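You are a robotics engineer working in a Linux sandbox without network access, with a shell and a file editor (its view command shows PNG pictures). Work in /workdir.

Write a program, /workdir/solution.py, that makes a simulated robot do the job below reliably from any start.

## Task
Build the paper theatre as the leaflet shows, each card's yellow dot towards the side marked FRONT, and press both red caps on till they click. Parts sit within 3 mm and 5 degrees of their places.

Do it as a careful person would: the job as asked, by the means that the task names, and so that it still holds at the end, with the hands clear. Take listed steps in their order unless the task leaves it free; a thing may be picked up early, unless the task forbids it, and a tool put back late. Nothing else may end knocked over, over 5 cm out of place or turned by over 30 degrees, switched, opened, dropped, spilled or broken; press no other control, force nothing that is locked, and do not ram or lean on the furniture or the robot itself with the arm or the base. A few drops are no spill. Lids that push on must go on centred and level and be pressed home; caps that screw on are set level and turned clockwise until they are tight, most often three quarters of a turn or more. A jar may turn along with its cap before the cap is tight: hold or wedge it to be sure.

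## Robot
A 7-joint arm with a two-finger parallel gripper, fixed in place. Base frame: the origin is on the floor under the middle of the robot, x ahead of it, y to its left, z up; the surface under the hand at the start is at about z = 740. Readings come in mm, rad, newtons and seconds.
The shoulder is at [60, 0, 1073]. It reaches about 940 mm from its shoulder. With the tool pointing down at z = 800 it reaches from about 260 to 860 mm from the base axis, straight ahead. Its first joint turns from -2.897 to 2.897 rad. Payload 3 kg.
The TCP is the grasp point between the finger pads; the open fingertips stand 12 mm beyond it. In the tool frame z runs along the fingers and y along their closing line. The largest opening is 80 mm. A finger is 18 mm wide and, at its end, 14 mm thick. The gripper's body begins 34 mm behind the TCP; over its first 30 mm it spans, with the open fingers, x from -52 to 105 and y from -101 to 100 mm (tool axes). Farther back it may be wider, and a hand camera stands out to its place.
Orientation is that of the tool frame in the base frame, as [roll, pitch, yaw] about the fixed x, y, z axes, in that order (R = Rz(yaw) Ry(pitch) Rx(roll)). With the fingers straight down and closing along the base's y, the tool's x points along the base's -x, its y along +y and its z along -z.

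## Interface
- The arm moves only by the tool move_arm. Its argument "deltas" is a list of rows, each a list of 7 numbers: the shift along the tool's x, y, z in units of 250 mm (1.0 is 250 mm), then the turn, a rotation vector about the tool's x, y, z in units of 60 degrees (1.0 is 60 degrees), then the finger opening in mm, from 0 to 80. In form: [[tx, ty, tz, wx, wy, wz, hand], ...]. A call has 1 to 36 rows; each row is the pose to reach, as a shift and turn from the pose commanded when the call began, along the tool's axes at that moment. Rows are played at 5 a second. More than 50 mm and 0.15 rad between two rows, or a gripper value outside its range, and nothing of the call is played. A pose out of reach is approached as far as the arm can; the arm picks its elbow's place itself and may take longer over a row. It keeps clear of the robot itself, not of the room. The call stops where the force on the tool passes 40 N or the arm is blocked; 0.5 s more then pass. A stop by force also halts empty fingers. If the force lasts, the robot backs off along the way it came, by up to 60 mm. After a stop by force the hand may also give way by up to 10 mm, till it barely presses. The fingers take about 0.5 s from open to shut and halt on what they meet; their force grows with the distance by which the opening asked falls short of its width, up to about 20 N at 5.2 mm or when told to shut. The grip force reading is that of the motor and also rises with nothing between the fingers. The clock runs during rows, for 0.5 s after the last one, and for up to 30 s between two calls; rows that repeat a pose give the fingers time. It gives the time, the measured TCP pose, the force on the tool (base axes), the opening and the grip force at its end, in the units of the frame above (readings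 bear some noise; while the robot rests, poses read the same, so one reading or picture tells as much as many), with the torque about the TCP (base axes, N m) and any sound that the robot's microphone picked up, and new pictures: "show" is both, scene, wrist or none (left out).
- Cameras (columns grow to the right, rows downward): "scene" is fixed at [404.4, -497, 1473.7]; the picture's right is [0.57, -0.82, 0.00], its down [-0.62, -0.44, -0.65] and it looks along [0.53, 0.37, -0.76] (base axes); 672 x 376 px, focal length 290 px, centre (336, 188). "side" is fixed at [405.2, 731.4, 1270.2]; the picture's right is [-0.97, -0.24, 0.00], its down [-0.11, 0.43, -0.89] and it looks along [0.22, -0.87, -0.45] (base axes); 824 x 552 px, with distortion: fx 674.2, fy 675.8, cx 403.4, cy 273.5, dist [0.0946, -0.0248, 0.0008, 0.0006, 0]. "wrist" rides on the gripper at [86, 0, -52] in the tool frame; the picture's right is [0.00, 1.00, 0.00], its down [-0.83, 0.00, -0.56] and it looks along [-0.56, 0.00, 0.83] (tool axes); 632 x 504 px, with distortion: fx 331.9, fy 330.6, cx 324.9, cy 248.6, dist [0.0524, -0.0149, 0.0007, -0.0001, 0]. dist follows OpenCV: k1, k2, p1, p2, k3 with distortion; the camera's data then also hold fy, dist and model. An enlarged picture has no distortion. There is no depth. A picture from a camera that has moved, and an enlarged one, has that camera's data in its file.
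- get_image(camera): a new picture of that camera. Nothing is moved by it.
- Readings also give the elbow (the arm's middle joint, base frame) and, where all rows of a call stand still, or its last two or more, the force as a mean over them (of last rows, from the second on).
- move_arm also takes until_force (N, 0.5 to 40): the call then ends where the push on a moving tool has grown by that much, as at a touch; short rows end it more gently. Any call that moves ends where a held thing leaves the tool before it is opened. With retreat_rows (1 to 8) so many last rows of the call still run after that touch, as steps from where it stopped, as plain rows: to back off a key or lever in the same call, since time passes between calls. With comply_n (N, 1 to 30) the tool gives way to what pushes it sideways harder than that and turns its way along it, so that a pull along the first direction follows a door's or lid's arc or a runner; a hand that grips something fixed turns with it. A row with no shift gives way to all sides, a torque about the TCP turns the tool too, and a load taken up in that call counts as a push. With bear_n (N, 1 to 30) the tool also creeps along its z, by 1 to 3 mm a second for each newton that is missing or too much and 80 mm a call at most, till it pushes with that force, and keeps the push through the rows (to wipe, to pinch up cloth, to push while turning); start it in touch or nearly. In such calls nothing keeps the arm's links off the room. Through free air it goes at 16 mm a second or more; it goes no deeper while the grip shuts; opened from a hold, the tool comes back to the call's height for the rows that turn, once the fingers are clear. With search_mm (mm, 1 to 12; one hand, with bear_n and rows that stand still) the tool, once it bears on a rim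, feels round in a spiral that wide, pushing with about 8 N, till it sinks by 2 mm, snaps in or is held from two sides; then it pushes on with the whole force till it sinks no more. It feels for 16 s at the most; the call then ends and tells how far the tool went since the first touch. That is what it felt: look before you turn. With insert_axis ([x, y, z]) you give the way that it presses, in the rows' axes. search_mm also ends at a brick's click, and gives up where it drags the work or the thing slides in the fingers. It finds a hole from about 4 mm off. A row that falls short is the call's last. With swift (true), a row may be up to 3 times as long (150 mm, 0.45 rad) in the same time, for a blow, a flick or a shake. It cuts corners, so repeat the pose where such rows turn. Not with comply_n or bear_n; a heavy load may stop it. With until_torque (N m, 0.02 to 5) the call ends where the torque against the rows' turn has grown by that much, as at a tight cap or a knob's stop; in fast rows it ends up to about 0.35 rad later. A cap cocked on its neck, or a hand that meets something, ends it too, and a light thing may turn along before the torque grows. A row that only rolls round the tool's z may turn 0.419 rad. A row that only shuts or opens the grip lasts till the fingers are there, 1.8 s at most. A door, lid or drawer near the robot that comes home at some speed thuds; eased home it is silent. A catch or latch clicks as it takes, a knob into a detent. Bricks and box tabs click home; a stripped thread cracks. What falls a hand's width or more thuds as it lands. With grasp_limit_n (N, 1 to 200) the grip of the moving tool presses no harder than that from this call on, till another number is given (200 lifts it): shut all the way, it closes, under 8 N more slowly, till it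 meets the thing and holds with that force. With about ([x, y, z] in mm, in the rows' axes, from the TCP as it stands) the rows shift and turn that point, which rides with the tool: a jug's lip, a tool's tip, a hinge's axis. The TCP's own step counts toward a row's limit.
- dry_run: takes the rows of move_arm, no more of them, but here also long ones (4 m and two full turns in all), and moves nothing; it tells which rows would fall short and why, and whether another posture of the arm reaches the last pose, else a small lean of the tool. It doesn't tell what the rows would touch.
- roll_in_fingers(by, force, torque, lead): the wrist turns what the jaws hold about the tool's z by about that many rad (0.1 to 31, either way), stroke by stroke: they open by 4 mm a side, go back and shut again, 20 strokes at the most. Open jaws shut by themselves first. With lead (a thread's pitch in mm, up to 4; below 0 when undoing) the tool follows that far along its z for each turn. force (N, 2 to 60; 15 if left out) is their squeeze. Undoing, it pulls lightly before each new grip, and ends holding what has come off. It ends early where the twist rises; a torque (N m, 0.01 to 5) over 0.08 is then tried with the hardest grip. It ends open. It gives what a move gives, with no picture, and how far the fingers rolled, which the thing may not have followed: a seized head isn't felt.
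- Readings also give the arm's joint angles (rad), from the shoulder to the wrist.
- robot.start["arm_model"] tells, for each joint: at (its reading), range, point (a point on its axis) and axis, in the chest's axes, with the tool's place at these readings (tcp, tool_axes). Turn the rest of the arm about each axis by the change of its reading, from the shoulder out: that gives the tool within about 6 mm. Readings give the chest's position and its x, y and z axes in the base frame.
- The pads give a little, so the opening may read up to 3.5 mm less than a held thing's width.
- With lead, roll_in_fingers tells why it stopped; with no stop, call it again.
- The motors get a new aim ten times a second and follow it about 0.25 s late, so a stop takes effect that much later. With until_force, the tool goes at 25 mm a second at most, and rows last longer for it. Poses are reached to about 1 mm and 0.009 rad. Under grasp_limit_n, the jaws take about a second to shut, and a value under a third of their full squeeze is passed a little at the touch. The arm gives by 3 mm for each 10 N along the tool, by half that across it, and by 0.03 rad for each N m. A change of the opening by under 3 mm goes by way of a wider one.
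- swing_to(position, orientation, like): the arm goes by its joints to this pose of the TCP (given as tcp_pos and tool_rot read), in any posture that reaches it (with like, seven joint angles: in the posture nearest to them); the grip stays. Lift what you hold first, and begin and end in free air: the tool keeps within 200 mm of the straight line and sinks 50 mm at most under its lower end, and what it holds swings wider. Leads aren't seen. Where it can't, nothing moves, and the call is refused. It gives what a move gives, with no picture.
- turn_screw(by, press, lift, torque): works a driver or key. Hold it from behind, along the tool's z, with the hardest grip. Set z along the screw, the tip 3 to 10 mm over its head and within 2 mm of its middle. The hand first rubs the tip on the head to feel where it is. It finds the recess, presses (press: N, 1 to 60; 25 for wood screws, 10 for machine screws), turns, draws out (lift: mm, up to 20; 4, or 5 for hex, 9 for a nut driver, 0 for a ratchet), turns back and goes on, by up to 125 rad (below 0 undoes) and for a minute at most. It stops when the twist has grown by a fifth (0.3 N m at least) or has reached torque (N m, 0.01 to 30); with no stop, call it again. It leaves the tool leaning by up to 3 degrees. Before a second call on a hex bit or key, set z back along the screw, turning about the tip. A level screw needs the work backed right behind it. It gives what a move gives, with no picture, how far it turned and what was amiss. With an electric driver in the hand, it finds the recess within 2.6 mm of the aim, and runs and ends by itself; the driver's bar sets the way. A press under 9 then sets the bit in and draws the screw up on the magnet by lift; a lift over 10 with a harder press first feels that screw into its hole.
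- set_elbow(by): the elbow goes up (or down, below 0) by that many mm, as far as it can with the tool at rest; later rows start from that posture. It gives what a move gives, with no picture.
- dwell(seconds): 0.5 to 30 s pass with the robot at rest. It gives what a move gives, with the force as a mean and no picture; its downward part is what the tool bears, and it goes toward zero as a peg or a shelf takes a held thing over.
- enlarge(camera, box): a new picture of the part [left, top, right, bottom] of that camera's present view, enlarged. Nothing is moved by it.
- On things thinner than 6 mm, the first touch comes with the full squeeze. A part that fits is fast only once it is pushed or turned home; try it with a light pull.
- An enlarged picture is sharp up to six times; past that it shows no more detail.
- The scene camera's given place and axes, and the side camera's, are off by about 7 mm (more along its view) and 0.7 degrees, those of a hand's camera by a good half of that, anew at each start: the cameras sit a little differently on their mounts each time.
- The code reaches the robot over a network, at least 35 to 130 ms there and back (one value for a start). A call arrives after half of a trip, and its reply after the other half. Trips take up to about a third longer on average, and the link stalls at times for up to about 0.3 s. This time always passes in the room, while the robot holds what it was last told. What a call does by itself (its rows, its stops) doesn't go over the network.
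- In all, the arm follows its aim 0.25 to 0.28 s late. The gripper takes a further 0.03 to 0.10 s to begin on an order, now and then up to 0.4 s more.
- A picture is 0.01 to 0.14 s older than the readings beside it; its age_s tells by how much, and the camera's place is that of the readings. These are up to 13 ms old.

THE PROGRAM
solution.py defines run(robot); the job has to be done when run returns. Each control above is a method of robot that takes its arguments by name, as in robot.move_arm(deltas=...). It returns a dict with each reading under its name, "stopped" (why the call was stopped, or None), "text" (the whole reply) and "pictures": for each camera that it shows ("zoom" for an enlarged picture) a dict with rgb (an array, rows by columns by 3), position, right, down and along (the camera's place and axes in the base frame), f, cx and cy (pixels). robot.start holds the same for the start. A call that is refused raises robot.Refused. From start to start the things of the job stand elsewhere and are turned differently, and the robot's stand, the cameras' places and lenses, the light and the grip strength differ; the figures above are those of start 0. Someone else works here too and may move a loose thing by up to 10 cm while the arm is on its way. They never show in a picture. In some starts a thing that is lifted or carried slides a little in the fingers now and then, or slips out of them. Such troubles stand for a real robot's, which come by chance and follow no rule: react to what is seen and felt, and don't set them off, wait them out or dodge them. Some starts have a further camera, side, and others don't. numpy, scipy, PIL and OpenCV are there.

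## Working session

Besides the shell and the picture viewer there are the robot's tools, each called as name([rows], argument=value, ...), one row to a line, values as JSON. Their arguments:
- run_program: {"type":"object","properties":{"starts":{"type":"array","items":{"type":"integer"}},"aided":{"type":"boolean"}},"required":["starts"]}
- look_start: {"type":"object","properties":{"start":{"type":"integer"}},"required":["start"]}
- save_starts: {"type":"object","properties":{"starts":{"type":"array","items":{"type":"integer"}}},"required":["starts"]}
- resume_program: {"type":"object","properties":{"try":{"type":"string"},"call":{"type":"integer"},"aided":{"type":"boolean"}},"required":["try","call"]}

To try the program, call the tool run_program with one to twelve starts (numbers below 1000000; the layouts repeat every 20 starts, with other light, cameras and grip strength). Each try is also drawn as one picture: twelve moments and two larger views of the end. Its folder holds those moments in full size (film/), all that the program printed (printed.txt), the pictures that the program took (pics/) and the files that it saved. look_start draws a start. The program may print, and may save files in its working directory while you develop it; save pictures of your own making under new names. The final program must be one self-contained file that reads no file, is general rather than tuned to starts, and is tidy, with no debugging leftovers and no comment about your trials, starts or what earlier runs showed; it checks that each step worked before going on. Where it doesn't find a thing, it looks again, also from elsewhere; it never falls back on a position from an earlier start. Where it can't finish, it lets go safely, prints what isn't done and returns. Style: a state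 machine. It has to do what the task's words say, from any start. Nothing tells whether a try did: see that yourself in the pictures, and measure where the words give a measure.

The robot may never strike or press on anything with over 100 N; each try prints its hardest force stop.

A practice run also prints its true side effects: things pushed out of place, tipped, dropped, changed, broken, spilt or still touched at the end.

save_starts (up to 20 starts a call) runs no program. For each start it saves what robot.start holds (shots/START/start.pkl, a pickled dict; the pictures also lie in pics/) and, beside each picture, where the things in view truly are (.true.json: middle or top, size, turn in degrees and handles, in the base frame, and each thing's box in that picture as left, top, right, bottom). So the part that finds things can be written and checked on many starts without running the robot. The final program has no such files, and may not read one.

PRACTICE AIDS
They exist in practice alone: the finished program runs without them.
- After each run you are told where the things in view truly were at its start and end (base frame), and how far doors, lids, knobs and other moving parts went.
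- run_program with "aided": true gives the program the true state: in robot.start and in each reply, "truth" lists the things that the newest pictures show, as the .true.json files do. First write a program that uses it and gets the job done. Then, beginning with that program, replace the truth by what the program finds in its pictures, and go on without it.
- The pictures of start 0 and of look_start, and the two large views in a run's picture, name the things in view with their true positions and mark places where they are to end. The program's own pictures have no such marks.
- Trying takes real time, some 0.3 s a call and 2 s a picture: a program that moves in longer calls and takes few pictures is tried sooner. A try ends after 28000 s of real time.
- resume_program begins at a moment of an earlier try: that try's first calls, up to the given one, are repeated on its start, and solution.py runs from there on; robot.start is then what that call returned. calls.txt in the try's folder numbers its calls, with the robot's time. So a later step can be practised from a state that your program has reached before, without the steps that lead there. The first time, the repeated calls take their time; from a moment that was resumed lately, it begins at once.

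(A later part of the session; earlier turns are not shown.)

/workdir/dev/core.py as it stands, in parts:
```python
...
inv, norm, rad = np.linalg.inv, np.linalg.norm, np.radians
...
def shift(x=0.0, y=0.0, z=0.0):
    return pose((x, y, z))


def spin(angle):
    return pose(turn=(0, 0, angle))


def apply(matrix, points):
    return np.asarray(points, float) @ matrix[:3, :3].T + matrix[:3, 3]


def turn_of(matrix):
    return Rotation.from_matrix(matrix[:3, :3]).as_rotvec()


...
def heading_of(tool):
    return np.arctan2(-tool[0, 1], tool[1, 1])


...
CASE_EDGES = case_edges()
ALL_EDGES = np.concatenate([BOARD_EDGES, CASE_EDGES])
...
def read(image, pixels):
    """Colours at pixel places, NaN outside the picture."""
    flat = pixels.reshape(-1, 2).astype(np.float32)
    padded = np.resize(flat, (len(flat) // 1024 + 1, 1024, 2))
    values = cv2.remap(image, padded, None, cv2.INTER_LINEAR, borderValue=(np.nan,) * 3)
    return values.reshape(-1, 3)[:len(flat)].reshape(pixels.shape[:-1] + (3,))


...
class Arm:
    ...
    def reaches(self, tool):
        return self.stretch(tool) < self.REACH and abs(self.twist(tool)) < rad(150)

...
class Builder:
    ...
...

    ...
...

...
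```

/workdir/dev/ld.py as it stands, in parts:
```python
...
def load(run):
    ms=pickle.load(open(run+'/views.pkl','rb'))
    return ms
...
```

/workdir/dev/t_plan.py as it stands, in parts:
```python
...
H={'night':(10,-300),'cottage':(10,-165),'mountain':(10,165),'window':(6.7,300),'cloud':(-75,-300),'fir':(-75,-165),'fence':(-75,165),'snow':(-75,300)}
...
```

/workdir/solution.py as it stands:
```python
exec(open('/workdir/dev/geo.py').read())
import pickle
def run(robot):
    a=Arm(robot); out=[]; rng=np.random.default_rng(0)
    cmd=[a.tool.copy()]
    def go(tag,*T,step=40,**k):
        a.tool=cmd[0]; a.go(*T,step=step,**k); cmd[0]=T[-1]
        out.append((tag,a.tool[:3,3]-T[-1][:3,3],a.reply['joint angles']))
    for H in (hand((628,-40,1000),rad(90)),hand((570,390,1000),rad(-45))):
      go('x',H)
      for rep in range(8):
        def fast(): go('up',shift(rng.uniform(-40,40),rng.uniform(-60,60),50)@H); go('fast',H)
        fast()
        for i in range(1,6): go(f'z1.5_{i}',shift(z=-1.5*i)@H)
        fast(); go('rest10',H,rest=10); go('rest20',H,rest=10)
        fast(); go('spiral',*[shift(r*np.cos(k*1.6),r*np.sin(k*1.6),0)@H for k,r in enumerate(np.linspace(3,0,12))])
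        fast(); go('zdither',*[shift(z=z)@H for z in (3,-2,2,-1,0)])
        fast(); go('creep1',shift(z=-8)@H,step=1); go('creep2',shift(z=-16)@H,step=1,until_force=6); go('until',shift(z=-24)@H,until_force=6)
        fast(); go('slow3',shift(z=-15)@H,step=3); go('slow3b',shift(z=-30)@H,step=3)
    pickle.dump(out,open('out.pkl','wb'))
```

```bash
    SIDE_VIEWS = [hand((-90, 230, 240)), hand((0, 0, 230), 90, 10), hand((0, 0, 230), -90, 10), hand((-90, -230, 240))]
    CHECKPOINTS = [hand((-50, 0, 230), 0, 5), hand((-80, 0, 260))]

    def __init__(self, robot):
        self.robot, self.arm = robot, Arm(robot)
        self.todo = [Card(slot, *card) for slot, card in enumerate(CARDS)] + [Roof(), Cap("left cap", 1), Cap("right cap", -1)]
        self.done = []
        self.mount = inv(self.arm.tool) @ View(robot.start["pictures"]["wrist"]).camera
        self.board = shift(z=BOARD_TOP)
        self.wood = None    # the board's log colour, known once the camera is calibrated
        self.origin = None  # the part's pose on the board, where it was found
        self.held = None    # the part's pose in the tool's frame, while it is held
        self.grip = self.seat = None
        self.setbacks = 0

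    @property
    def part(self):
        return self.todo[0]

    def run(self):
        state = self.find_board
        while state:
            try:
                state = state()
            except (Setback, self.robot.Refused) as reason:
                state = self.give_up if state == self.give_up else self.retry(self.find_board, reason)
                if self.setbacks > 12:
                    break
        print("not done: " + ", ".join(part.name for part in self.todo) if self.todo else "the theatre is built")

    def retry(self, state, reason):
        print(f"{self.part.name if self.todo else 'end'}: {reason}")
        self.setbacks += 1
        return state if self.setbacks <= 8 else self.give_up

    # ---- shared steps

    def holding(self):
        return self.held is not None and self.arm.gap > max(0.7, self.grip.width - 5)

    def travel(self, goal):
        """Goes up, across and down to a tool pose, with the hand and its load clear of all that is on the board."""
        def raised(tool):
            lowest = apply(tool, self.arm.BODY)[:, 2].min() - 20
            lowest = min(lowest, tool[2, 3] - 15, np.inf if self.held is None else (tool @ self.held)[2, 3])
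            return self.arm.drawn_in(shift(z=max(0, self.board[2, 3] + self.CLEAR - lowest)) @ tool)

        self.arm.move(raised(self.arm.aim), raised(goal), goal)

    def snap(self):
        """A picture from the hand's camera."""
        self.arm.go(rest=1, show="wrist")
        view = View(self.arm.reply["pictures"]["wrist"])
        view.tool, view.gap = self.arm.tool, self.arm.gap
        view.camera = view.tool @ self.mount
        view.blocks = [(view.tool, block(0, side * (view.gap / 2 + 17), 9, 17, 11, -70)) for side in (1, -1)]
        return view

    def look(self, viewpoint=None):
        """A picture, from where the hand is or from a viewpoint on the board, in which the board is located anew."""
        if viewpoint is not None:
            self.travel(self.arm.drawn_in(self.board @ viewpoint))
        view = self.snap()
        parts = [(self.board @ part.seats[0], part) for part in self.done]
        parts += [(view.tool @ self.held, self.part)] if self.holding() else []
        fingers = view.blocks
        view.blocks = fingers + [(frame, box) for frame, part in parts for box in part.solids]
        stages = [(ALL_EDGES, reach) for reach in (4, 2, 1)]
        board, _, support = fit_edges([view], self.board, stages, (5, 5, 3, 0.004, 0.004, 0.01), CASE_SOLIDS)
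        if support < 0.25:
            raise Setback("the board is not where it was")
        self.board = board
        self.case = fit_edges([view], board, [(CASE_EDGES, 1)], (0.5, 0.5, 0, 0, 0, 0.005), CASE_SOLIDS)[0]
        view.blocks = fingers
        return view

    def plan(self, origin):
        """The grip and the seat that the arm reaches best, with the hand clear at both ends."""
        part = self.part
        for_body, for_fingers = part.obstacles(self.board)
        to_seat = self.CLEAR - part.seats[0][2, 3]

        def cost(place, grip, lift):
            tool = place @ grip.tool
            if not all(self.arm.reaches(self.board @ shift(z=z) @ tool) for z in (0, lift)):
                return np.inf
            sweep = np.linspace(grip.width / 2, grip.width / 2 + part.room + 14, 8)
            fingers = grid((-9, -3, 3, 9), np.r_[sweep, -sweep], (12, 0, -15)).reshape(-1, 3)
            free = min(clearance(apply(tool, self.arm.BODY), for_body + [LEAFLET]) - 6,
                       clearance(apply(tool, fingers), for_fingers) - 1.5)
            return np.inf if free < -3 else 10 * max(0, -free) + 0.1 * abs(np.degrees(heading_of(tool)))

        best = (np.inf, None, None)
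        for grip in sorted(part.grips(), key=lambda grip: grip.cost):
            pick = grip.cost + cost(origin, grip, part.pull) if grip.cost < best[0] else np.inf
            for seat in part.seats if pick < best[0] else ():
                best = min(best, (pick + cost(seat, grip, to_seat), grip, seat), key=lambda option: option[0])
        return best[1:]

    def over(self, place, height):
        """The tool pose that holds the part with its underside at this height over a place in the base frame."""
        return place @ shift(z=height - (inv(self.board) @ place)[2, 3]) @ inv(self.held)

    def height(self):
        """How far the held part is over its seat."""
        return (inv(self.case @ self.seat) @ self.arm.tool @ self.held)[2, 3]

    def let_go(self):
        self.arm.set_fingers(self.grip.width + 14)
        self.held = None
        self.arm.move(shift(z=30) @ self.arm.aim, step=10)

    # ---- states

    def find_board(self):
        """Finds the board in the fixed camera's picture or by looking round, then from over it."""
        arm = self.arm
        self.travel(arm.drawn_in(shift(z=max(0, BOARD_TOP + 290 - arm.aim[2, 3])) @ arm.aim))
        score, board = spot_board(View(self.robot.get_image(camera="scene")["pictures"]["scene"]))
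        for bearing in (0, 35, -35, 70, -70):
            if score > 0.8 and not self.setbacks % 3 == 2:
                break
            self.travel(spin(rad(bearing)) @ hand((420, 0, BOARD_TOP + 400)))
            score, board = max((score, board), spot_board(self.snap()), key=lambda found: found[0])
        self.travel(arm.drawn_in(board @ self.OVERVIEW))
        views = [self.snap()]
        score, self.board = spot_board(views[0])
        if score < 0.6:
            raise Setback("the board was not found")
        stages = [(BOARD_EDGES, reach) for reach in (24, 16, 8, 4)] + [(ALL_EDGES, reach) for reach in (2.5, 1.5, 1)]
        if self.wood is None:
            return self.calibrate(views, stages)
        self.board = fit_edges(views, self.board, stages, (10, 10, 1, 0.002, 0.002, 0.03), CASE_SOLIDS)[0]
        return self.align if self.holding() else self.check

    def calibrate(self, views, stages):
        """Locates the board and the hand's camera together, from five sides."""
        for viewpoint in self.SIDE_VIEWS:
            self.travel(self.arm.drawn_in(self.board @ viewpoint))
            views.append(self.snap())
        self.board, change, support = fit_edges(views, self.board, stages, (10, 10, 1, 0.002, 0.002, 0.03), CASE_SOLIDS,
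                                                (5, 5, 10, 0.01, 0.01, 0.01))
        if support < 0.35:
            raise Setback("the pictures of the board do not agree")
        self.mount = self.mount @ change
        places = grid(np.arange(-100, 170, 10), np.arange(-360, 370, 10), 0)
        colours = np.concatenate([view.colours(apply(self.board, places[~inside(places, MAT)])) for view in views])
        self.wood = np.median(colours[colours[:, 0] > np.nanmedian(colours[:, 0])], 0)
        return self.search

    def search(self):
        """Looks for the next part from one viewpoint after another."""
        self.held = None
        self.arm.opening = 80.0
        for viewpoint in self.part.viewpoints:
            view = self.look(viewpoint)
            found = self.part.find(view, self.board, self.wood)
            if found is not None:
                self.origin = inv(self.board) @ found
                return self.pick
        self.setbacks += 3
        return self.retry(self.find_board, "not found")

    def pick(self):
        """Looks again from just over the part, goes down, grips it and draws it straight up."""
        arm, part = self.arm, self.part
        self.grip, self.seat = self.plan(self.origin)
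        if self.grip is None:
            self.setbacks += 3
            return self.retry(self.search, "there is no way to grip it")
        arm.opening = float(self.grip.width + 2 * part.room)
        self.travel(self.board @ shift(z=part.approach) @ self.origin @ self.grip.tool)
        view = self.look()
        found = part.confirm(view, self.board, self.wood, self.board @ self.origin)
        if found is None:
            return self.retry(self.search, "it is not where it was seen")
        self.origin = inv(self.board) @ found
        goal = found @ self.grip.tool
        if not (arm.go(shift(z=part.approach - 8) @ goal, shift(z=8) @ goal, step=4, until_force=5)
                and arm.go(goal, step=1.2, until_force=5)):
            arm.move(shift(z=part.approach) @ arm.aim, step=10)
            return self.retry(self.search, "the fingers met something on the way down")
        miss = (inv(arm.tool) @ goal)[:3, 3]
        self.held = shift(miss[0], 0, miss[2]) @ inv(self.grip.tool)
        arm.set_fingers(0)
        if not self.holding() or arm.gap > self.grip.width + 2:
            self.let_go()
            return self.retry(self.search, "the fingers did not close on it")
        return self.carry

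    def carry(self):
        try:
            self.arm.move(shift(z=18) @ self.arm.aim, step=4)
            self.arm.move(self.board @ shift(z=self.part.pull) @ self.origin @ self.grip.tool, step=20)
            self.travel(self.over(self.case @ self.seat, self.CLEAR))
        except Setback:
            if self.holding():
                raise
        return self.align

    def align(self):
        """Measures the part in the fingers and the case under it, until the one is over its seat in the other."""
        for attempt in range(6):
            if not self.holding():
                self.held = None
                return self.retry(self.check, "it has left the fingers")
            goal = self.over(self.case @ self.seat, self.part.mouth + 25 + 8 * (attempt // 2))
            self.arm.go(goal, step=6)
            view = self.look()
            measured = self.part.measure(view, self.wood, view.tool @ self.held) if self.holding() else None
            if measured is not None:
                self.held = inv(view.tool) @ measured
                if distance(goal, self.over(self.case @ self.seat, self.part.mouth + 25 + 8 * (attempt // 2))) < 3:
                    return self.insert
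        return self.retry(self.align, "it could not be measured in the fingers")

    def insert(self):
        """Lowers the part, slowest where it enters, until it meets something; that has to be its seat."""
        arm, part, seat = self.arm, self.part, self.case @ self.seat
        bottom = self.seat[2, 3] - 5
        for height, step in ((part.mouth + 12, 3), (part.mouth + 3, 1), (max(bottom, part.mouth - 14), 1), (bottom, 3)):
            if not arm.go(self.over(seat, height), step=step, until_force=5):
                break
        if self.holding() and self.height() < 2.5:
            return self.press if isinstance(part, Cap) else self.release
        short = self.height()
        arm.go(shift(z=part.mouth + 20 - self.seat[2, 3] - short) @ arm.aim, step=4)
        return self.retry(self.align, f"it stopped {short:.0f} mm short of its seat")

    def press(self):
        """Presses the held cap down, a little harder each time, until it clicks."""
        for _ in range(8):
            if "snap" in self.arm.sounds or self.arm.reply["ft_force"][2] > 16:
                break
            self.arm.go(shift(z=-1.2) @ self.arm.aim, step=0.6)
        if "snap" in self.arm.sounds:
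            return self.release
        self.arm.go(shift(z=30) @ self.arm.aim, step=2)
        return self.retry(self.align, "it did not click")

    def release(self):
        self.let_go()
        return self.check

    def check(self):
        """Looks whether the part sits in its place; if not, it is searched for again."""
        self.arm.opening = 80.0
        for viewpoint in self.CHECKPOINTS:
            view = self.look(viewpoint)
            seen = self.part.check(view, self.case, self.wood)
            if seen is not None and distance(seen, self.case @ self.part.seats[0]) < 3:
                self.done.append(self.todo.pop(0))
                self.setbacks, self.arm.sounds = 0, ""
                return self.search if self.todo else None
        return self.retry(self.search, "it is not in its place")

    def give_up(self):
        """Sets a held part down where it came from and leaves the hand clear."""
        self.setbacks += 1
        if self.holding():
            origin = self.board @ self.origin
            self.travel(self.over(origin, self.part.pull))
            self.arm.go(self.over(origin, -4), step=4, until_force=5)
            self.let_go()
        self.held = None
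        self.travel(self.arm.drawn_in(shift(z=60) @ self.arm.aim))


def run(robot):
    Builder(robot).run()
E
cat > dev/t_plan.py <<'E'
import sys; sys.path.insert(0,'/workdir/dev')
from core import *
import pickle,json,time
H={'night':(10,-300),'cottage':(10,-165),'mountain':(10,165),'window':(6.7,300),'cloud':(-75,-300),'fir':(-75,-165),'fence':(-75,165),'snow':(-75,300)}
class R: pass
for n in range(20):
    r=R(); r.start=pickle.load(open(f'/workdir/shots/{n}/start.pkl','rb'))
    import glob
    ts={}
    for f in glob.glob(f'/workdir/shots/{n}/pics/*.true.json'):
        j=json.load(open(f)); 
        for t in (j if isinstance(j,list) else j['things']): ts.setdefault(t['name'],{})[tuple(t['centre'])]=t
    t=list(ts['theatre case'].values())[0]; B=shift(*t['centre'][:2],749)@spin(rad(t['yaw']+90))
    if np.cos(np.arctan2(B[1,0],B[0,0])-np.arctan2(B[1,3],B[0,3]))<0: B=B@spin(np.pi)
    b=Builder(r); b.board=B; o=[]; t0=time.time()
    for i in range(11):
        p=b.part
        if i<8: origin=shift(*H[p.name.split()[0]])
        elif i==8: origin=shift(102,-200)
        else: origin=shift(90,(170,235)[i-9]); p.others=[B@shift(90,235)] if i==9 else []
        g,s=b.plan(origin)
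        if g is None: o.append('NONE')
        else: o.append('%d/%d'%(np.round(np.degrees(heading_of(g.tool))),np.round(np.degrees(np.arcsin(g.tool[2,0]))))+('!' if i<8 and g.cost>=40 else '')+('>%d'%np.round(np.degrees(heading_of(s@g.tool))) if i>=8 else ''))
        b.todo.pop(0)
    print(n,B[:2,3],round(np.degrees(np.arctan2(B[1,0],B[0,0]))),b.arm.shoulder.round(),*o,round(time.time()-t0,1))
E
python dev/t_plan.py
```

```text
Traceback (most recent call last):
  File "/workdir/dev/t_plan.py", line 13, in <module>
    t=list(ts['theatre case'].values())[0]; B=shift(*t['centre'][:2],749)@spin(rad(t['yaw']+90))
           ~~^^^^^^^^^^^^^^^^
KeyError: 'theatre case'
```

```bash
cd /workdir; ls shots/0 shots/0/*; sed -i "s#shots/{n}/pics/\*.true.json')#shots/{n}/**/*.true.json',recursive=True)#" dev/t_plan.py; python dev/t_plan.py; python -c "
import pickle;s=pickle.load(open('shots/0/start.pkl','rb'));print(s.keys());print(s['text'])"
```

```text
shots/0/start.pkl

shots/0:
pics
start.pkl

shots/0/pics:
000_scene.json
000_scene.png
000_scene.true.json
000_side.json
000_side.png
000_side.true.json
000_wrist.json
000_wrist.png
000_wrist.true.json
dict_keys(['stopped', 'text', 'time_s', 'tcp_pos', 'tool_rot', 'ft_force', 'moment', 'finger_gap', 'grip_force', 'joint angles', 'elbow', 'chest position', 'chest axes', 'pictures', 'arm_model'])
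time_s: 0.0
tcp_pos: [336.2, -255.8, 1055.3]
tool_rot: [-3.142, 0.0, -3.141]
ft_force: [0.5, 0.4, -0.1]
moment: [0.02, -0.01, 0.02]
finger_gap: 80.2
grip_force: 0.1
joint angles: [-0.236, -0.578, -0.483, 2.615, -0.293, 1.07, -0.504]
elbow: [-60.1, -10.0, 1376.7]
chest position: [0.0, 0.1, 1072.9]
chest axes: [[1.0, 0.0, 0.0], [0.0, 1.0, 0.0], [0.0, 0.0, 1.0]]Traceback (most recent call last):
  File "/workdir/dev/t_plan.py", line 13, in <module>
    t=list(ts['theatre case'].values())[0]; B=shift(*t['centre'][:2],749)@spin(rad(t['yaw']+90))
           ~~^^^^^^^^^^^^^^^^
KeyError: 'theatre case'
```

```bash
cd /workdir; head -c 700 shots/0/pics/000_scene.true.json; echo; for n in $(seq 0 19); do grep -o '"name": "[^"]*"' shots/$n/pics/000_scene.true.json | wc -l; done | xargs; grep -L "theatre case" shots/*/pics/000_scene.true.json
```

```text
{"time_s": 0.0, "things": [{"name": "window card", "centre": [636.0, 270.0, 801.0], "size": [110.0, 2.0, 104.0], "yaw": -90.0, "tilt": 2, "foot_top_z": [749.0, 853.0], "box": [162, 162, 195, 196]}, {"name": "fence card", "centre": [553.0, 135.0, 801.0], "size": [110.0, 2.0, 104.0], "yaw": -90.0, "tilt": 0, "foot_top_z": [749.0, 853.0], "box": [164, 199, 200, 235]}, {"name": "fir tree card", "centre": [553.0, -195.0, 801.0], "size": [110.0, 2.0, 104.0], "yaw": -90.0, "tilt": 0, "foot_top_z": [749.0, 853.0], "box": [247, 260, 286, 299]}, {"name": "cottage card", "centre": [638.0, -195.0, 801.0], "size": [110.0, 2.0, 104.0], "yaw": -90.0, "tilt": 0, "foot_top_z": [749.0, 853.0], "box": [271, 23
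11 11 11 11 12 13 11 11 13 12 13 11 11 13 13 11 13 13 13 12
shots/0/pics/000_scene.true.json
shots/1/pics/000_scene.true.json
shots/11/pics/000_scene.true.json
shots/12/pics/000_scene.true.json
shots/15/pics/000_scene.true.json
shots/2/pics/000_scene.true.json
shots/3/pics/000_scene.true.json
shots/6/pics/000_scene.true.json
shots/7/pics/000_scene.true.json
```

```bash
cd /workdir; python - <<'E'
s=open('dev/t_plan.py').read()
s=s.replace("t=list(ts['theatre case'].values())[0]; B=shift(*t['centre'][:2],749)@spin(rad(t['yaw']+90))","t=[list(v.values())[0] for k,v in ts.items() if k.split()[0] in H and 'window' not in k][0]; B=shift(*t['centre'][:2],749)@spin(rad(t['yaw']+90))@shift(*-np.array(H[t['name'].split()[0]]))")
open('dev/t_plan.py','w').write(s)
E
python dev/t_plan.py
```

```text
0 [628. -30.] 0 [  60.    0. 1073.] 90/0 -90/0 -90/0 90/0 -90/8 90/0 90/8 90/0! 0/0>0 -15/0>-15 0/0>0 0.6
1 [628. -80.] 0 [  60.   -0. 1073.] 90/0 -90/0 -90/0 90/0 -90/8 90/0 90/8 90/0! 0/0>0 -15/0>-15 0/0>0 0.6
2 [571.70562748 387.36038969] 45 [  60.   -0. 1073.] 90/0 -90/0 -90/0 90/0 -90/8 90/0 90/8 90/0! 0/-4>0 -15/0>-15 0/0>0 0.5
3 [500.70562748 458.36038969] 45 [  60.   -0. 1073.] 90/0 -90/0 -90/0 90/0 -90/8 90/0 90/8 90/0! 0/0>0 -15/0>-15 0/0>0 0.5
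4 [ 628. -130.] 0 [  60.    0. 1073.] 90/0 -90/0 -90/0 90/0 -90/8 90/0 90/8 90/0! 0/0>0 -15/0>-15 0/0>0 0.5
5 [ 628. -130.] 0 [  60.    0. 1073.] 90/0 -90/0 -90/0 90/0 -90/8 90/0 90/8 90/0! 0/0>0 -15/0>-15 0/0>0 0.5
6 [ 628. -180.] 0 [  60.    0. 1073.] 90/0 -90/0 -90/0 90/0 -90/8 90/0 90/8 -90/8 0/0>0 -15/0>-15 0/0>0 0.5
7 [535.70562748 422.36038969] 45 [  60.   -0. 1073.] 90/0 -90/0 -90/0 90/0 -90/8 90/0 90/8 90/0! 0/0>0 -15/0>-15 0/0>0 0.5
8 [535.70562748 422.36038969] 45 [  60.    0. 1073.] 90/0 -90/0 -90/0 90/0 -90/8 90/0 90/8 90/0! 0/0>0 -15/0>-15 0/0>0 0.5
9 [535.70562748 422.36038969] 45 [  60.    0. 1073.] 90/0 -90/0 -90/0 90/0 -90/8 90/0 90/8 90/0! 0/0>0 -15/0>-15 0/0>0 0.5
10 [628. -30.] 0 [  60.   -0. 1073.] 90/0 -90/0 -90/0 90/0 -90/8 90/0 90/8 90/0! 0/0>0 -15/0>-15 0/0>0 0.5
11 [628. -80.] 0 [  60.    0. 1073.] 90/0 -90/0 -90/0 90/0 -90/8 90/0 90/8 90/0! 0/0>0 -15/0>-15 0/0>0 0.5
12 [500.70562748 458.36038969] 45 [  60.    0. 1073.] 90/0 -90/0 -90/0 90/0 -90/8 90/0 90/8 90/0! 0/0>0 -15/0>-15 0/0>0 0.5
13 [628.  20.] 0 [  60.    0. 1073.] 90/0 -90/0 90/4 90/0 -90/8 90/0 90/8 90/0! 0/0>0 -15/0>-15 0/0>0 0.5
14 [641.70562748 387.36038969] 45 [  60.    0. 1073.] 90/28 -90/0 -90/0 90/0 -90/8 90/0 90/8 -90/0 NONE -15/0>-15 0/0>0 0.4
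15 [628. -80.] 0 [  60.    0. 1073.] 90/0 -90/0 -90/0 90/0 -90/8 90/0 90/8 90/0! 0/0>0 -15/0>-15 0/0>0 0.5
16 [ 628. -130.] 0 [  60.   -0. 1073.] 90/0 -90/0 -90/0 90/0 -90/8 90/0 90/8 90/0! 0/0>0 -15/0>-15 0/0>0 0.5
17 [500.70562748 529.36038969] 45 [  60.   -0. 1073.] 90/0 -90/0 90/4 90/0 -90/8 90/0 90/8 NONE 0/-8>0 -15/-16>-15 15/-16>15 0.4
18 [535.70562748 493.36038969] 45 [  60.    0. 1073.] 90/0 -90/0 -90/0 90/0 -90/8 90/0 90/8 90/0! 0/-8>0 -15/-8>-15 0/-12>0 0.4
19 [ 628. -180.] 0 [  60.    0. 1073.] 90/0 -90/0 -90/0 90/0 -90/8 90/0 90/8 -90/8 0/0>0 -15/0>-15 0/0>0 0.5
```

```bash
cd /workdir; sed -i 's/abs(self.twist(tool)) < rad(150)/abs(self.twist(tool)) < rad(172)/' dev/core.py; python dev/t_plan.py | awk '{$2="";$3="";$5="";$6="";$7="";print}' | sort -k3 | uniq -f2 | head -20
cat > dev/harness.py <<'E'


# ================================================================= practice harness (not part of the final file)
import pickle as _pk, time as _tm
_log = open("log.txt", "w"); _views = []; _last = {}
np.set_printoptions(precision=1, suppress=True, linewidth=250)
def L(*x): _log.write(" ".join(map(str, x)) + "\n"); _log.flush()
def _six(D): return np.r_[D[:3, 3], np.degrees(turn_of(D))].round(1)
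def _wrap(cls, name, after=None, before=None):
    f = getattr(cls, name)
    def g(self, *a, **k):
        if before: before(self, *a, **k)
        r = f(self, *a, **k)
        if after: after(self, r, *a, **k)
        return r
    g.__name__ = name
    setattr(cls, name, g)
for _s in "find_board calibrate search pick carry align insert press release check give_up".split():
    _wrap(Builder, _s, before=lambda b, *a, _s=_s: (_last.update(b=b, state=_s), L("==", _s, b.part.name if b.todo else "", "t", b.arm.reply["time_s"], "cpu %.0f" % _tm.process_time())))
_wrap(Builder, "retry", before=lambda b, s, r: L("  !! RETRY", b.part.name if b.todo else "", r))
_wrap(Builder, "plan", lambda b, r, o: L("  plan", _six(o), r[0] and (round(np.degrees(heading_of(r[0].tool))), round(np.degrees(np.arcsin(r[0].tool[2, 0]))), round(np.degrees(heading_of(r[1] @ r[0].tool))))))
_wrap(Builder, "calibrate", lambda b, r, *a: L("  mount", _six(b.mount), "board", _six(b.board), "wood", b.wood.round(2).tolist()))
def _go(a, ok, *g, **k):
    r = a.reply; b = _last.get("b"); heard = [l for l in r["text"].splitlines() if "heard" in l]
    if g or heard or r["stopped"] or a.opening == 0 and "show" not in k:
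        e = _six(inv(g[-1]) @ a.tool) if g else ""
        L("    go", (inv(b.board) @ a.tool)[:3, 3], "err", e, "gap", a.gap, "F", r["ft_force"], "j7 %.2f" % r["joint angles"][6], (r["stopped"] or "")[:110], *heard)
_wrap(Arm, "go", _go)
def _snap(b, v):
    p = dict(b.arm.reply["pictures"]["wrist"]); rgb = p.pop("rgb"); t = b.arm.reply.get("truth"); t = t["things"] if isinstance(t, dict) else t
    p.update(tag=_last["state"], part=b.part.name, tool=v.tool, gap=v.gap, B=b.board, mount=b.mount, wood=b.wood, held=b.held, origin=b.origin, truth=t,
             png=cv2.imencode(".jpg", rgb[:, :, ::-1], [cv2.IMWRITE_JPEG_QUALITY, 96, cv2.IMWRITE_JPEG_SAMPLING_FACTOR, cv2.IMWRITE_JPEG_SAMPLING_FACTOR_444])[1])
    _last["truth"] = t
    with open("views.pks", "ab") as f: _pk.dump(p, f)
    _views.append(0)
_wrap(Builder, "snap", _snap)
_fe = fit_edges
def fit_edges(views, body, stages, *a, **k):
    r = _fe(views, body, stages, *a, **k)
    if stages[-1][0] is ALL_EDGES: L("   #%d board" % (len(_views) - 1), _six(inv(body) @ r[0]), "support %.2f" % r[2])
    elif stages[-1][0] is CASE_EDGES: L("      case", _six(inv(body) @ r[0])[[0, 1, 5]], "support %.2f" % r[2])
    else: L("      shape support %.2f" % r[2])
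    return r
_sb = spot_board
def spot_board(v):
    r = _sb(v); L("   spot %.2f" % r[0], _six(r[1])); return r
_wrap(Rim, "__init__", lambda s, r, *a: L("      rim offset", s.offset, "strength %.2f" % s.strength))
_wrap(Rim, "fit", lambda s, r: L("      rim score %.2f" % r[1]))
def _tr(p, r):
    ts = [t for t in _last.get("truth") or [] if (p.name if "cap" not in p.name else "cap") in t["name"]]
    if not ts or r is None: return ""
    t = min(ts, key=lambda t: norm(t["centre"] - r[:3, 3])); z = {Card: 52, Roof: 12, Cap: 10}[type(p)]
    return f"truth {apply(inv(r), t['centre']) - (0, 0, z)} tilt {t['tilt']}"
for _c in (Card, Roof, Cap):
    for _m in ("find", "confirm", "check"):
        _wrap(_c, _m, lambda p, r, v, board, *a, _m=_m: L("     ", _m, None if r is None else _six(inv(board) @ r), _tr(p, r)))
    _wrap(_c, "measure", lambda p, r, v, w, g: L("      measure", None if r is None else _six(inv(g) @ r), _tr(p, r)))
_wrap(Builder, "insert", lambda b, r: L("      HEIGHT %.1f" % b.height()) if b.held is not None and r.__name__ != "align" else 0)
E
cat > dev/mk.py <<'E'
import sys
s=open('/workdir/dev/core.py').read()
if sys.argv[1:]!=['final']: s+=open('/workdir/dev/harness.py').read()
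compile(s,'solution.py','exec'); open('/workdir/solution.py','w').write(s); print(len(s.splitlines()),'lines')
E
python dev/mk.py
```

```text
16   -130.]    -0. 1073.] 90/0 -90/0 -90/0 90/0 -90/8 90/0 90/8 -90/0 0/0>0 -15/0>-15 0/0>0 0.6
19   -180.]    0. 1073.] 90/0 -90/0 -90/0 90/0 -90/8 90/0 90/8 -90/0 0/0>0 -15/0>-15 0/0>0 0.5
4   -130.]    0. 1073.] 90/0 -90/0 -90/0 90/0 -90/8 90/0 90/8 -90/0 0/0>0 -15/0>-15 0/0>0 0.6
2   45    1073.] 90/0 -90/0 -90/0 90/0 -90/8 90/0 90/8 -90/0 0/-4>0 -15/0>-15 0/0>0 0.5
18   45    1073.] 90/0 -90/0 -90/0 90/0 -90/8 90/0 90/8 -90/0 0/-8>0 -15/-8>-15 0/-12>0 0.5
12   45    1073.] 90/0 -90/0 -90/0 90/0 -90/8 90/0 90/8 -90/0 0/0>0 -15/0>-15 0/0>0 0.5
0   0    1073.] 90/0 -90/0 -90/0 90/0 -90/8 90/0 90/8 -90/0 0/0>0 -15/0>-15 0/0>0 0.6
17   45    1073.] 90/0 -90/0 -90/0 90/0 -90/8 90/0 90/8 -90/8 0/-8>0 -15/-16>-15 15/-16>15 0.4
14   45    1073.] 90/28 -90/0 -90/0 90/0 -90/8 90/0 90/8 -90/0 180/28>180 -15/0>-15 0/0>0 0.4
1026 lines
```

run_program(starts=[0], aided=true)

```text
start 0: the program ran to its end; ended at 532 s after 252 calls; force stops 0; side effects: none; picture: runs/019_start0/film.png
truly, at the start (base frame, mm): window card middle [636.0, 270.0, 801.0], turned -90.0 degrees; fence card middle [553.0, 135.0, 801.0], turned -90.0 degrees; fir tree card middle [553.0, -195.0, 801.0], turned -90.0 degrees; cottage card middle [638.0, -195.0, 801.0], turned -90.0 degrees; snow hill card middle [553.0, 270.0, 801.0], turned -90.0 degrees; mountain card middle [638.0, 135.0, 801.0], turned -90.0 degrees; cloud card middle [553.0, -330.0, 801.0], turned -90.0 degrees; night sky card middle [638.0, -330.0, 801.0], turned -90.0 degrees; theatre roof middle [730.0, -230.0, 761.0], turned -90.0 degrees; pin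 cap middle [718.0, 205.0, 759.0], turned 90.0 degrees; pin cap middle [718.0, 140.0, 759.0], turned 90.0 degrees
truly, at the end (base frame, mm): window card middle [582.0, -30.0, 815.0], turned -90.0 degrees; fence card middle [595.0, -31.0, 815.0], turned -90.0 degrees; fir tree card middle [608.0, -31.0, 815.0], turned -90.0 degrees; cottage card middle [621.0, -30.0, 815.0], turned -90.0 degrees; snow hill card middle [634.0, -30.0, 815.0], turned -90.0 degrees; mountain card middle [647.0, -30.0, 815.0], turned -90.0 degrees; cloud card middle [660.0, -31.0, 815.0], turned -90.0 degrees; night sky card middle [673.0, -30.0, 815.0], turned -90.0 degrees; theatre roof middle [627.0, -30.0, 881.0], turned -90.0 degrees; pin cap middle [628.0, -91.0, 886.0], turned 91.0 degrees; pin cap middle [627.0, 31.0, 886.0], turned 90.0 degrees; theatre case middle [628.0, -30.0, 817.0], turned -90.0 degrees; paper theatre board middle [658.0, -30.0, 751.0], turned -90.0 degrees; paper theatre leaflet middle [924.0, 0.0, 873.0], turned -91.0 degrees
fence card: it stopped 5 mm short of its seat
the theatre is built
```

```bash
cd /workdir; sed -n '1,75p' runs/019_start0/log.txt | cut -c1-170; echo ...; awk '/== insert fence/,/== search window/' runs/019_start0/log.txt | cut -c1-200 | grep -v "^      case"
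```

```text
== find_board night sky card t 0.0 cpu 0
    go [ 336.2 -255.8  306.3] err [ 0.  0.  0.  0. -0.  0.] gap 80.2 F [-0.7, -0.2, -0.1] j7 -0.50 
   spot 1.23 [615.  -35.3 749.    0.    0.    0.5]
    go [583.9 -34.6 289.7] err [ 1.   0.9  0.5  0.2 -0.2 -0.1] gap 80.2 F [0.2, -0.5, -0.3] j7 -0.07 
   spot 1.14 [630. -35. 749.   0.   0.   0.]
== calibrate night sky card t 6.1 cpu 3
    go [-88.2 227.5 241.1] err [-1.8 -2.5 -1.1 -0.1 -0.   0.2] gap 80.2 F [0.0, 1.0, 0.4] j7 0.38 
    go [ -0.8   0.1 230.1] err [-0.1  0.8 -0.1 -0.1 -0.   0.1] gap 80.2 F [-0.6, -0.7, 0.4] j7 -1.45 
    go [  0.    0.4 229.7] err [0.3 0.  0.4 0.2 0.1 0.1] gap 80.2 F [0.0, 0.3, 0.1] j7 1.28 
    go [ -90.2 -231.3  240.5] err [ 0.2 -1.3 -0.5  0.1 -0.  -0.2] gap 80.2 F [0.0, 0.6, 0.5] j7 -0.55 
   #4 board [-2.   5.1 -0.   0.   0.   0.1] support 0.71
  mount [ 86.7   0.3 -55.  -26.9 -26.2  87.3] board [628.  -29.9 749.    0.    0.    0.1] wood [5.230000019073486, 5.039999961853027, 4.659999847412109]
== search night sky card t 26.9 cpu 3
    go [ -89.4 -231.   241.2] err [-0.6 -1.  -1.2  0.1 -0.  -0. ] gap 80.2 F [-0.1, 0.3, 0.3] j7 -0.53 
   #5 board [ 0.   0.5  0.1  0.1 -0.  -0. ] support 0.65
      case [-0.1 -0.   0.1] support 0.48
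      find [   9.9 -300.7    0.     0.     0.     0. ] truth [-0.2  0.2  0.3] tilt 0
== pick night sky card t 29.4 cpu 3
  plan [   9.9 -300.7    0.     0.     0.     0. ] (90, 0, 90)
    go [   8.8 -327.5  129.4] err [-0.2  1.1  0.9  0.2 -0.2  0.2] gap 24.3 F [-0.5, 0.4, 0.2] j7 -2.21 
   #6 board [-0.4  1.1 -0.6 -0.1 -0.   0. ] support 0.67
      case [-0.  0. -0.] support 0.00
      rim offset 0.0 strength 0.95
      confirm [   9.9 -300.7    0.     0.     0.    -0. ] truth [ 0.2 -1.   0.6] tilt 0
    go [   9.6 -326.6  110.4] err [-1.1  0.4 -0.1  0.1 -0.3  0.2] gap 24.3 F [-0.2, 0.5, -0.4] j7 -2.21 
    go [  10.5 -327.   101.5] err [-0.7 -0.6  0.8 -0.3  0.  -0.2] gap 24.3 F [0.3, 0.0, -0.6] j7 -2.21 
    go [  10.5 -327.   101.4] err  gap 2.0 F [-0.6, -0.4, 0.6] j7 -2.21 
== carry night sky card t 39.9 cpu 4
    go [  10.  -328.1  120.2] err [ 0.6  0.2 -0.2 -0.2  0.  -0.2] gap 2.0 F [-0.7, -0.3, 0.5] j7 -2.20 
    go [  10.4 -327.3  222.2] err [-0.4 -0.5  0.1 -0.2  0.  -0.2] gap 2.0 F [0.2, -0.5, 1.4] j7 -2.19 
    go [ 45.2 -26.3 266.4] err [-0.   0.3  0.1 -0.   0.  -0.2] gap 2.0 F [-0.1, -1.0, -0.1] j7 -1.67 
== align night sky card t 46.2 cpu 4
    go [ 45.3 -25.7 246.1] err [-0.6  0.2  0.4 -0.   0.  -0.2] gap 2.0 F [-0.7, 0.8, -0.7] j7 -1.67 
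   #7 board [ 0.1 -1.5  0.3  0.   0.   0. ] support 0.73
      case [ 0.  0. -0.] support 0.65
      rim offset 0.0 strength 0.96
      rim score 3.51
      measure [ 0.  -0.4  0.5  0.1 -0.   0. ] truth [ 0.1 -0.7  0. ] tilt 0
== insert night sky card t 48.4 cpu 4
    go [ 45.6 -25.2 232.1] err [-0.4 -0.1  0.9  0.1 -0.1 -0. ] gap 2.0 F [0.3, 0.1, -0.6] j7 -1.67 
    go [ 45.4 -25.2 223.1] err [-0.4  0.1  0.9  0.  -0.1 -0.1] gap 2.0 F [-0.1, -0.1, 0.1] j7 -1.67 
    go [ 45.9 -25.8 206.9] err [ 0.2 -0.4  0.1  0.  -0.1 -0.1] gap 2.0 F [0.7, 0.6, 0.2] j7 -1.67 
    go [ 46.2 -25.9 115.1] err [ 0.3 -0.6 -5.1  0.1 -0.1 -0.1] gap 2.0 F [-0.2, 0.3, 0.6] j7 -1.69 stopped in row 33: the force on the tool changed by as much as was aske
      HEIGHT 0.1
== release night sky card t 63.7 cpu 4
    go [ 45.9 -25.7 144.7] err [-0.2  0.2  0.4  0.  -0.  -0. ] gap 15.9 F [0.1, 0.5, 0.2] j7 -1.69 
== check night sky card t 66.5 cpu 4
    go [-50.9   0.6 230.3] err [ 0.9  0.6 -0.2  0.1 -0.1  0.3] gap 79.6 F [-0.1, -0.6, 0.2] j7 -0.06 
   #8 board [-0.  -0.1  0.2  0.1  0.2  0. ] support 0.57
      case [ 0.1 -0.  -0. ] support 0.47
      find [45.9 -0.1  0.  -0.  -0.  -0. ] truth [0.1 0.1 0.2] tilt 0
      check [45.9 -0.1 14.  -0.  -0.  -0. ] truth [0.1 0.1 0.2] tilt 0
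== search cloud card t 71.0 cpu 4
    go [ -92.3 -231.2  239.1] err [ 2.3 -1.2  0.9  0.3  0.1  0.4] gap 79.6 F [-0.2, 0.9, -1.2] j7 -0.53 
   #9 board [ 0.5  0.2  0.7  0.1 -0.2  0. ] support 0.62
      case [-0.  -0.   0.1] support 0.46
      find [ -75.4 -299.9    0.    -0.     0.     0. ] truth [-0.4 -0.   0.3] tilt 0
== pick cloud card t 74.3 cpu 4
  plan [ -75.4 -299.9    0.    -0.     0.     0. ] (-90, 0, -90)
    go [ -75.7 -272.8  131.9] err [ 0.1 -0.3 -1.6 -0.1 -0.1  0.3] gap 24.4 F [-1.0, -0.4, 0.9] j7 0.80 
   #10 board [ 0.  -0.   0.  -0.   0.1 -0.1] support 1.00
      case [ 0.  0. -0.] support 0.00
      rim offset -0.25 strength 0.81
      confirm [ -75.6 -299.9   -0.    -0.    -0.    -0. ] truth [ 0.1 -0.1  0.1] tilt 0
    go [ -75.9 -272.4  111.2] err [ 0.4 -0.3 -0.9 -0.1 -0.2  0.1] gap 24.4 F [0.1, -0.6, -0.4] j7 0.78 
    go [ -75.8 -272.8  103.1] err [ 0.1 -0.2 -0.8 -0.1 -0.2  0.1] gap 24.4 F [-0.4, 0.6, -1.0] j7 0.77 
    go [ -75.9 -272.7  103.1] err  gap 1.9 F [0.1, -0.1, -0.2] j7 0.77 
== carry cloud card t 84.6 cpu 4
    go [ -75.1 -272.2  121. ] err [ 0.6  0.6 -0.4 -0.1 -0.1  0.1] gap 1.9 F [-0.2, -0.2, -0.2] j7 0.79 
    go [ -75.9 -273.3  221.3] err [-0.4 -0.3  1.   0.2  0.1  0.1] gap 1.9 F [0.2, 0.1, -0.1] j7 0.89 
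    go [ 33.9  28.2 267.9] err [ 1.   1.4  0.1  0.2  0.  -0.1] gap 1.9 F [0.3, 0.3, 0.4] j7 1.50 
== align cloud card t 91.1 cpu 4
    go [ 32.3  26.9 248.2] err [-0.2 -0.2 -0.1  0.2  0.  -0.1] gap 1.9 F [0.1, -0.5, -0.2] j7 1.49 
   #11 board [ 0.1 -0.5 -0.6 -0.1  0.1 -0.1] support 0.73
      case [ 0. -0. -0.] support 0.67
...
== insert fence card t 328.0 cpu 7
    go [-32.4 -25.5 236.7] err [-0.5 -0.  -0.7  0.1 -0.  -0.1] gap 1.7 F [-0.2, -0.5, -0.3] j7 -1.53 
    go [-33.  -25.8 226.3] err [-0.3  0.5  0.7  0.1 -0.  -0.1] gap 1.7 F [0.8, 0.4, -0.5] j7 -1.53 
    go [-32.6 -26.4 210.9] err [ 0.5  0.2 -0.8  0.1 -0.  -0.1] gap 1.7 F [-0.6, -0.4, 0.5] j7 -1.53 
    go [-32.1 -25.9 122.8] err [ 1.2 -0.4 -9.7  0.1 -0.  -0.1] gap 1.7 F [-0.8, 0.1, 1.0] j7 -1.50 stopped in row 32: the force on the tool changed by as much as was asked; the commanded pose now lies
    go [-33.  -25.9 243.8] err [0.1 0.6 0.2 0.  0.  0. ] gap 1.7 F [0.7, -0.3, 0.7] j7 -1.54 
  !! RETRY fence card it stopped 5 mm short of its seat
== align fence card t 349.9 cpu 7
    go [-32.4 -25.1 248.6] err [-1.  -0.1  0.3  0.1 -0.  -0.1] gap 1.7 F [0.0, -0.5, -0.6] j7 -1.54 
   #35 board [-0.2 -0.1  0.1  0.  -0.   0. ] support 0.73
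      rim offset 0.0 strength 0.75
      rim score 5.16
      measure [ 0.  -0.2 -0.1 -0.1 -0.   0. ] truth [ 0.4 -0.6  0.4] tilt 0
== insert fence card t 351.5 cpu 7
    go [-32.7 -26.8 235.9] err [0.8 0.3 0.4 0.1 0.1 0. ] gap 1.7 F [-0.5, -0.3, -1.4] j7 -1.54 
    go [-31.8 -25.7 227.7] err [-0.1 -0.6 -0.6  0.1  0.1  0. ] gap 1.7 F [0.5, -0.3, -0.3] j7 -1.53 
    go [-32.  -26.4 209.9] err [ 0.5 -0.5  0.3  0.1 -0.1  0. ] gap 1.7 F [0.1, -0.1, 0.3] j7 -1.53 
    go [-32.1 -26.4 117.9] err [ 1.1 -0.3 -4.6  0.1  0.1  0. ] gap 1.7 F [-0.9, 0.1, 1.6] j7 -1.49 stopped in row 33: the force on the tool changed by as much as was asked; the commanded pose now lies
      HEIGHT -0.3
== release fence card t 367.0 cpu 7
    go [-32.2 -25.9 147.4] err [-0.5 -0.   0.4  0.   0.   0. ] gap 16.0 F [1.1, -0.2, -0.2] j7 -1.50 
== check fence card t 369.8 cpu 7
    go [-50.2   0.7 230.3] err [ 0.2  0.7 -0.2 -0.   0.1  0.1] gap 79.6 F [0.4, 0.4, 0.2] j7 -0.06 
   #36 board [ 0.3  0.1  0.1  0.  -0.1  0. ] support 0.61
      find [-32.8  -1.3   0.   -0.   -0.    0. ] truth [ 0.3  0.5 -0.2] tilt 0
      check [-32.8  -1.3  14.   -0.   -0.    0. ] truth [ 0.3  0.5 -0.2] tilt 0
== search window card t 374.2 cpu 7
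```

```bash
cd /workdir; awk '/== search roof/,/== search right/' runs/019_start0/log.txt | cut -c1-150; grep -E "HEIGHT" runs/019_start0/log.txt | xargs; grep -o "board.*support.*" runs/019_start0/log.txt | awk '{print $NF}' | xargs
```

```text
== search roof t 423.7 cpu 7
    go [  57.7 -199.6  218.9] err [ 2.3  0.4  1.1 -0.3 -0.   0. ] gap 79.9 F [0.4, -0.1, 0.0] j7 -0.45 
   #42 board [-0.2  0.4  0.2  0.  -0.1 -0. ] support 0.90
      case [-0. -0.  0.] support 0.76
      shape support 0.71
      confirm [ 101.9 -200.3    0.5    0.    -0.1    0. ] truth [ 0.  -0.1 -0.5] tilt 0
      find [ 101.9 -200.3    0.5    0.    -0.1    0. ] truth [ 0.  -0.1 -0.5] tilt 0
== pick roof t 426.9 cpu 8
  plan [ 101.9 -200.3    0.5    0.    -0.1    0. ] (0, 0, 0)
    go [ 101.8 -200.3   68.4] err [ 0.1  0.  -2.9  0.3 -0.1  0.1] gap 69.9 F [0.3, -0.5, 0.2] j7 -0.47 
   #43 board [ 1.5  1.3 -1.   0.1  0.  -0. ] support 0.85
      case [0. 0. 0.] support 0.00
      shape support 0.88
      confirm [ 100.3 -201.4    1.5   -0.1   -0.2   -0. ] truth [ 0.2 -0.3 -0.3] tilt 0
    go [  99.1 -202.8   29.1] err [ 1.2 -1.5  0.5  0.2  0.1  0. ] gap 69.9 F [-0.2, 1.1, 0.0] j7 -0.47 
    go [ 101.1 -201.8   22.3] err [-0.8 -0.5 -0.7  0.2  0.1  0. ] gap 69.9 F [0.0, 0.6, 0.9] j7 -0.47 
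    go [ 100.1 -201.4   22.8] err  gap 47.6 F [-0.4, -0.1, -0.1] j7 -0.48 
== carry roof t 437.0 cpu 8
    go [ 100.  -201.7   39.8] err [ 0.6 -0.2  0.  -0.1 -0.3  0. ] gap 47.6 F [-0.2, -0.3, -1.0] j7 -0.47 
    go [  99.6 -202.2   62. ] err [ 0.6 -0.9 -0.4 -0.  -0.3  0. ] gap 47.6 F [0.8, 0.5, -0.4] j7 -0.47 
    go [  2.    1.7 187.1] err [-1.2  1.7 -1.3  0.1  0.   0.1] gap 47.6 F [0.4, 0.2, -0.3] j7 -0.10 
== align roof t 442.6 cpu 8
    go [  1.2   0.8 183.6] err [-0.4  0.8 -0.8  0.1  0.   0.1] gap 47.6 F [-1.0, -0.4, 0.5] j7 -0.10 
   #44 board [-1.5 -1.7  0.5 -0.1  0.   0.2] support 0.53
      case [-0.  0.  0.] support 0.46
      shape support 0.89
      measure [ 0.6  0.1  0.5 -0.   0.3  0. ] truth [0.3 0.  0.1] tilt 1
== insert roof t 444.2 cpu 9
    go [  0.5  -1.1 169.7] err [-0.4 -1.1 -0.5 -0.2 -0.   0.3] gap 47.6 F [-0.6, -0.9, -0.9] j7 -0.12 
    go [  0.5   0.5 160.3] err [-0.3  0.5 -0.  -0.2 -0.   0.3] gap 47.6 F [0.5, 0.1, -0.3] j7 -0.12 
    go [ -0.   -0.1 143.4] err [ 0.2 -0.1 -0.2 -0.3 -0.  -0.2] gap 47.6 F [0.5, -0.5, -0.7] j7 -0.14 
    go [ -0.4  -0.  140.7] err [ 0.5  0.  -5.5 -0.1 -0.1 -0.1] gap 47.6 F [0.8, 0.7, -0.8] j7 -0.15 stopped in row 3: the force on the tool changed by
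      HEIGHT 0.5
== release roof t 453.9 cpu 9
    go [  0.2  -0.9 170.8] err [-0.7 -0.9 -0.1  0.1  0.  -0.1] gap 62.5 F [0.1, 0.4, 0.2] j7 -0.14 
== check roof t 456.7 cpu 9
    go [-51.    2.5 230.1] err [1.  2.5 0.  0.2 0.1 0.2] gap 79.5 F [-0.1, 0.4, 0.1] j7 -0.06 
   #45 board [ 0.4  0.3  0.2 -0.  -0.  -0.1] support 0.26
      case [ 0.2 -0.1  0. ] support 0.08
      shape support 0.75
      confirm [ -0.8  -0.  120.2   0.   -0.2   0.4] truth [ 0.2  0.  -0.3] tilt 0
      check [ -0.8  -0.  120.2   0.   -0.2   0.4] truth [ 0.2  0.  -0.3] tilt 0
== search left cap t 459.0 cpu 9
    go [ 58.4 201.5 200.7] err [ 1.6  1.5 -0.7  0.1  0.1  0.2] gap 79.5 F [-1.0, -0.3, -0.1] j7 0.23 
   #46 board [-0.4 -0.5  0.2 -0.1 -0.1 -0. ] support 0.99
      case [-0. -0.  0.] support 0.60
      shape support 1.00
      confirm [ 90.4 170.3  -0.   -0.   -0.    0. ] truth [-0.1  0.  -0.2] tilt 0
      shape support 1.00
      confirm [ 90.5 235.3  -0.   -0.   -0.    0. ] truth [-0.1 -0.  -0.1] tilt 0
      find [ 90.4 170.3  -0.   -0.   -0.    0. ] truth [-0.1  0.  -0.2] tilt 0
== pick left cap t 462.4 cpu 9
  plan [ 90.4 170.3  -0.   -0.   -0.    0. ] (-15, 0, -15)
    go [ 91.6 168.5  49.1] err [-1.6 -1.4  1.4 -0.2  0.1  0. ] gap 32.4 F [0.5, -1.0, -0.3] j7 0.38 
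   #47 board [ 1.3 -0.6 -0.8 -0.   0.  -0. ] support 1.00
      case [0. 0. 0.] support 0.00
      shape support 0.98
      confirm [ 89.8 170.8  -0.   -0.   -0.    0. ] truth [-0.8  0.1  0.8] tilt 0
    go [ 90.5 170.4  23.2] err [-0.8 -0.2  0.3 -0.3  0.   0. ] gap 32.4 F [0.6, -0.4, -0.9] j7 0.37 
    go [ 89.9 171.2  14.6] err [0.  0.4 0.9 0.  0.3 0. ] gap 32.4 F [0.5, 0.2, 0.3] j7 0.38 
    go [ 90.1 170.8  14.7] err  gap 16.8 F [0.8, 1.2, 0.4] j7 0.38 
== carry left cap t 471.5 cpu 9
    go [ 90.1 170.4  32.5] err [-0.4 -0.4  0.7  0.2 -0.1  0. ] gap 16.8 F [-0.1, 0.5, -0.4] j7 0.38 
    go [ 89.8 170.5  55.8] err [-0.1 -0.3 -0.3  0.4  0.   0. ] gap 16.8 F [0.0, -0.2, -0.5] j7 0.39 
    go [  0.7  61.8 181.1] err [-0.5  1.  -1.5  0.2 -0.  -0.1] gap 16.8 F [0.3, 0.1, -1.0] j7 0.26 
== align left cap t 476.6 cpu 9
    go [  1.1  61.8 177.3] err [-0.8  1.1 -0.7  0.  -0.1 -0.1] gap 16.8 F [-1.0, 0.2, 0.0] j7 0.26 
   #48 board [-1.3  0.9  0.9  0.   0.2  0.1] support 0.64
      case [ 0.  -0.1  0.1] support 0.34
      shape support 0.73
      measure [-0.   0.   1.3 -0.  -0.  -0. ] truth [-0.9 -0.  -0.4] tilt 0
== insert left cap t 478.2 cpu 9
    go [  0.1  60.9 162.7] err [-0.1  0.1 -0.4  0.1 -0.4  0.1] gap 16.8 F [0.1, 1.1, -0.3] j7 0.26 
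    go [ -0.4  60.8 151.9] err [ 0.3 -0.1  1.4  0.1 -0.3  0.1] gap 16.8 F [0.2, -0.3, 0.6] j7 0.25 
    go [  0.1  61.  140.7] err [-0.1  0.2 -4.4  0.1  0.2  0.1] gap 16.8 F [0.3, -0.4, -0.1] j7 0.24 stopped in row 17: the force on the tool changed b
      HEIGHT 1.4
== press left cap t 486.3 cpu 9
    go [  0.2  61.  140.6] err [-0.1  0.  -1.1 -0.  -0.   0. ] gap 16.8 F [0.8, -1.0, 2.7] j7 0.24 
    go [  0.5  61.  140.5] err [-0.3  0.1 -1.1  0.  -0.1  0. ] gap 16.8 F [-2.2, 0.6, 7.4] j7 0.24 
    go [  0.4  60.8 139.5] err [-0.1 -0.2 -0.8 -0.1 -0.1  0.1] gap 16.8 F [3.5, 0.1, 5.7] j7 0.24  heard: snap
== release left cap t 489.8 cpu 9
    go [  0.1  60.3 166.8] err [-0.  -0.6  2.2 -0.2 -0.1  0.1] gap 31.9 F [-0.2, -0.4, 0.1] j7 0.26 
== check left cap t 493.0 cpu 9
    go [-48.9   0.2 227.6] err [-1.3  0.2  2.3 -0.1  0.   0.1] gap 80.3 F [0.3, 0.1, -0.5] j7 -0.07 
   #49 board [ 0.1 -0.2  0.  -0.  -0.1 -0. ] support 0.59
      case [-0.   0.  -0.1] support 0.27
      shape support 1.00
      confirm [ -0.4  61.1 126.   -0.   -0.   -0. ] truth [-0.8 -0.1  0.8] tilt 0
      check [ -0.4  61.1 126.   -0.   -0.   -0. ] truth [-0.8 -0.1  0.8] tilt 0
== search right cap t 495.5 cpu 9
HEIGHT 0.1 HEIGHT 0.2 HEIGHT 0.5 HEIGHT 0.3 HEIGHT 0.0 HEIGHT 0.3 HEIGHT -0.3 HEIGHT 0.3 HEIGHT 0.5 HEIGHT 1.4 HEIGHT 1.9
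0.71 0.65 0.67 0.73 0.57 0.62 1.00 0.73 0.62 0.63 0.61 0.89 0.71 0.61 0.64 0.63 0.90 0.71 0.61 0.65 0.93 0.75 0.61 0.65 0.64 0.72 0.60 0.70 0.63 0.75 0.74 0.73 0.61 0.69 0.65 0.80 0.74 0.60 0.90 0.85 0.53 0.26 0.99 1.00 0.64 0.59 0.98 0.83 0.52 0.64
```

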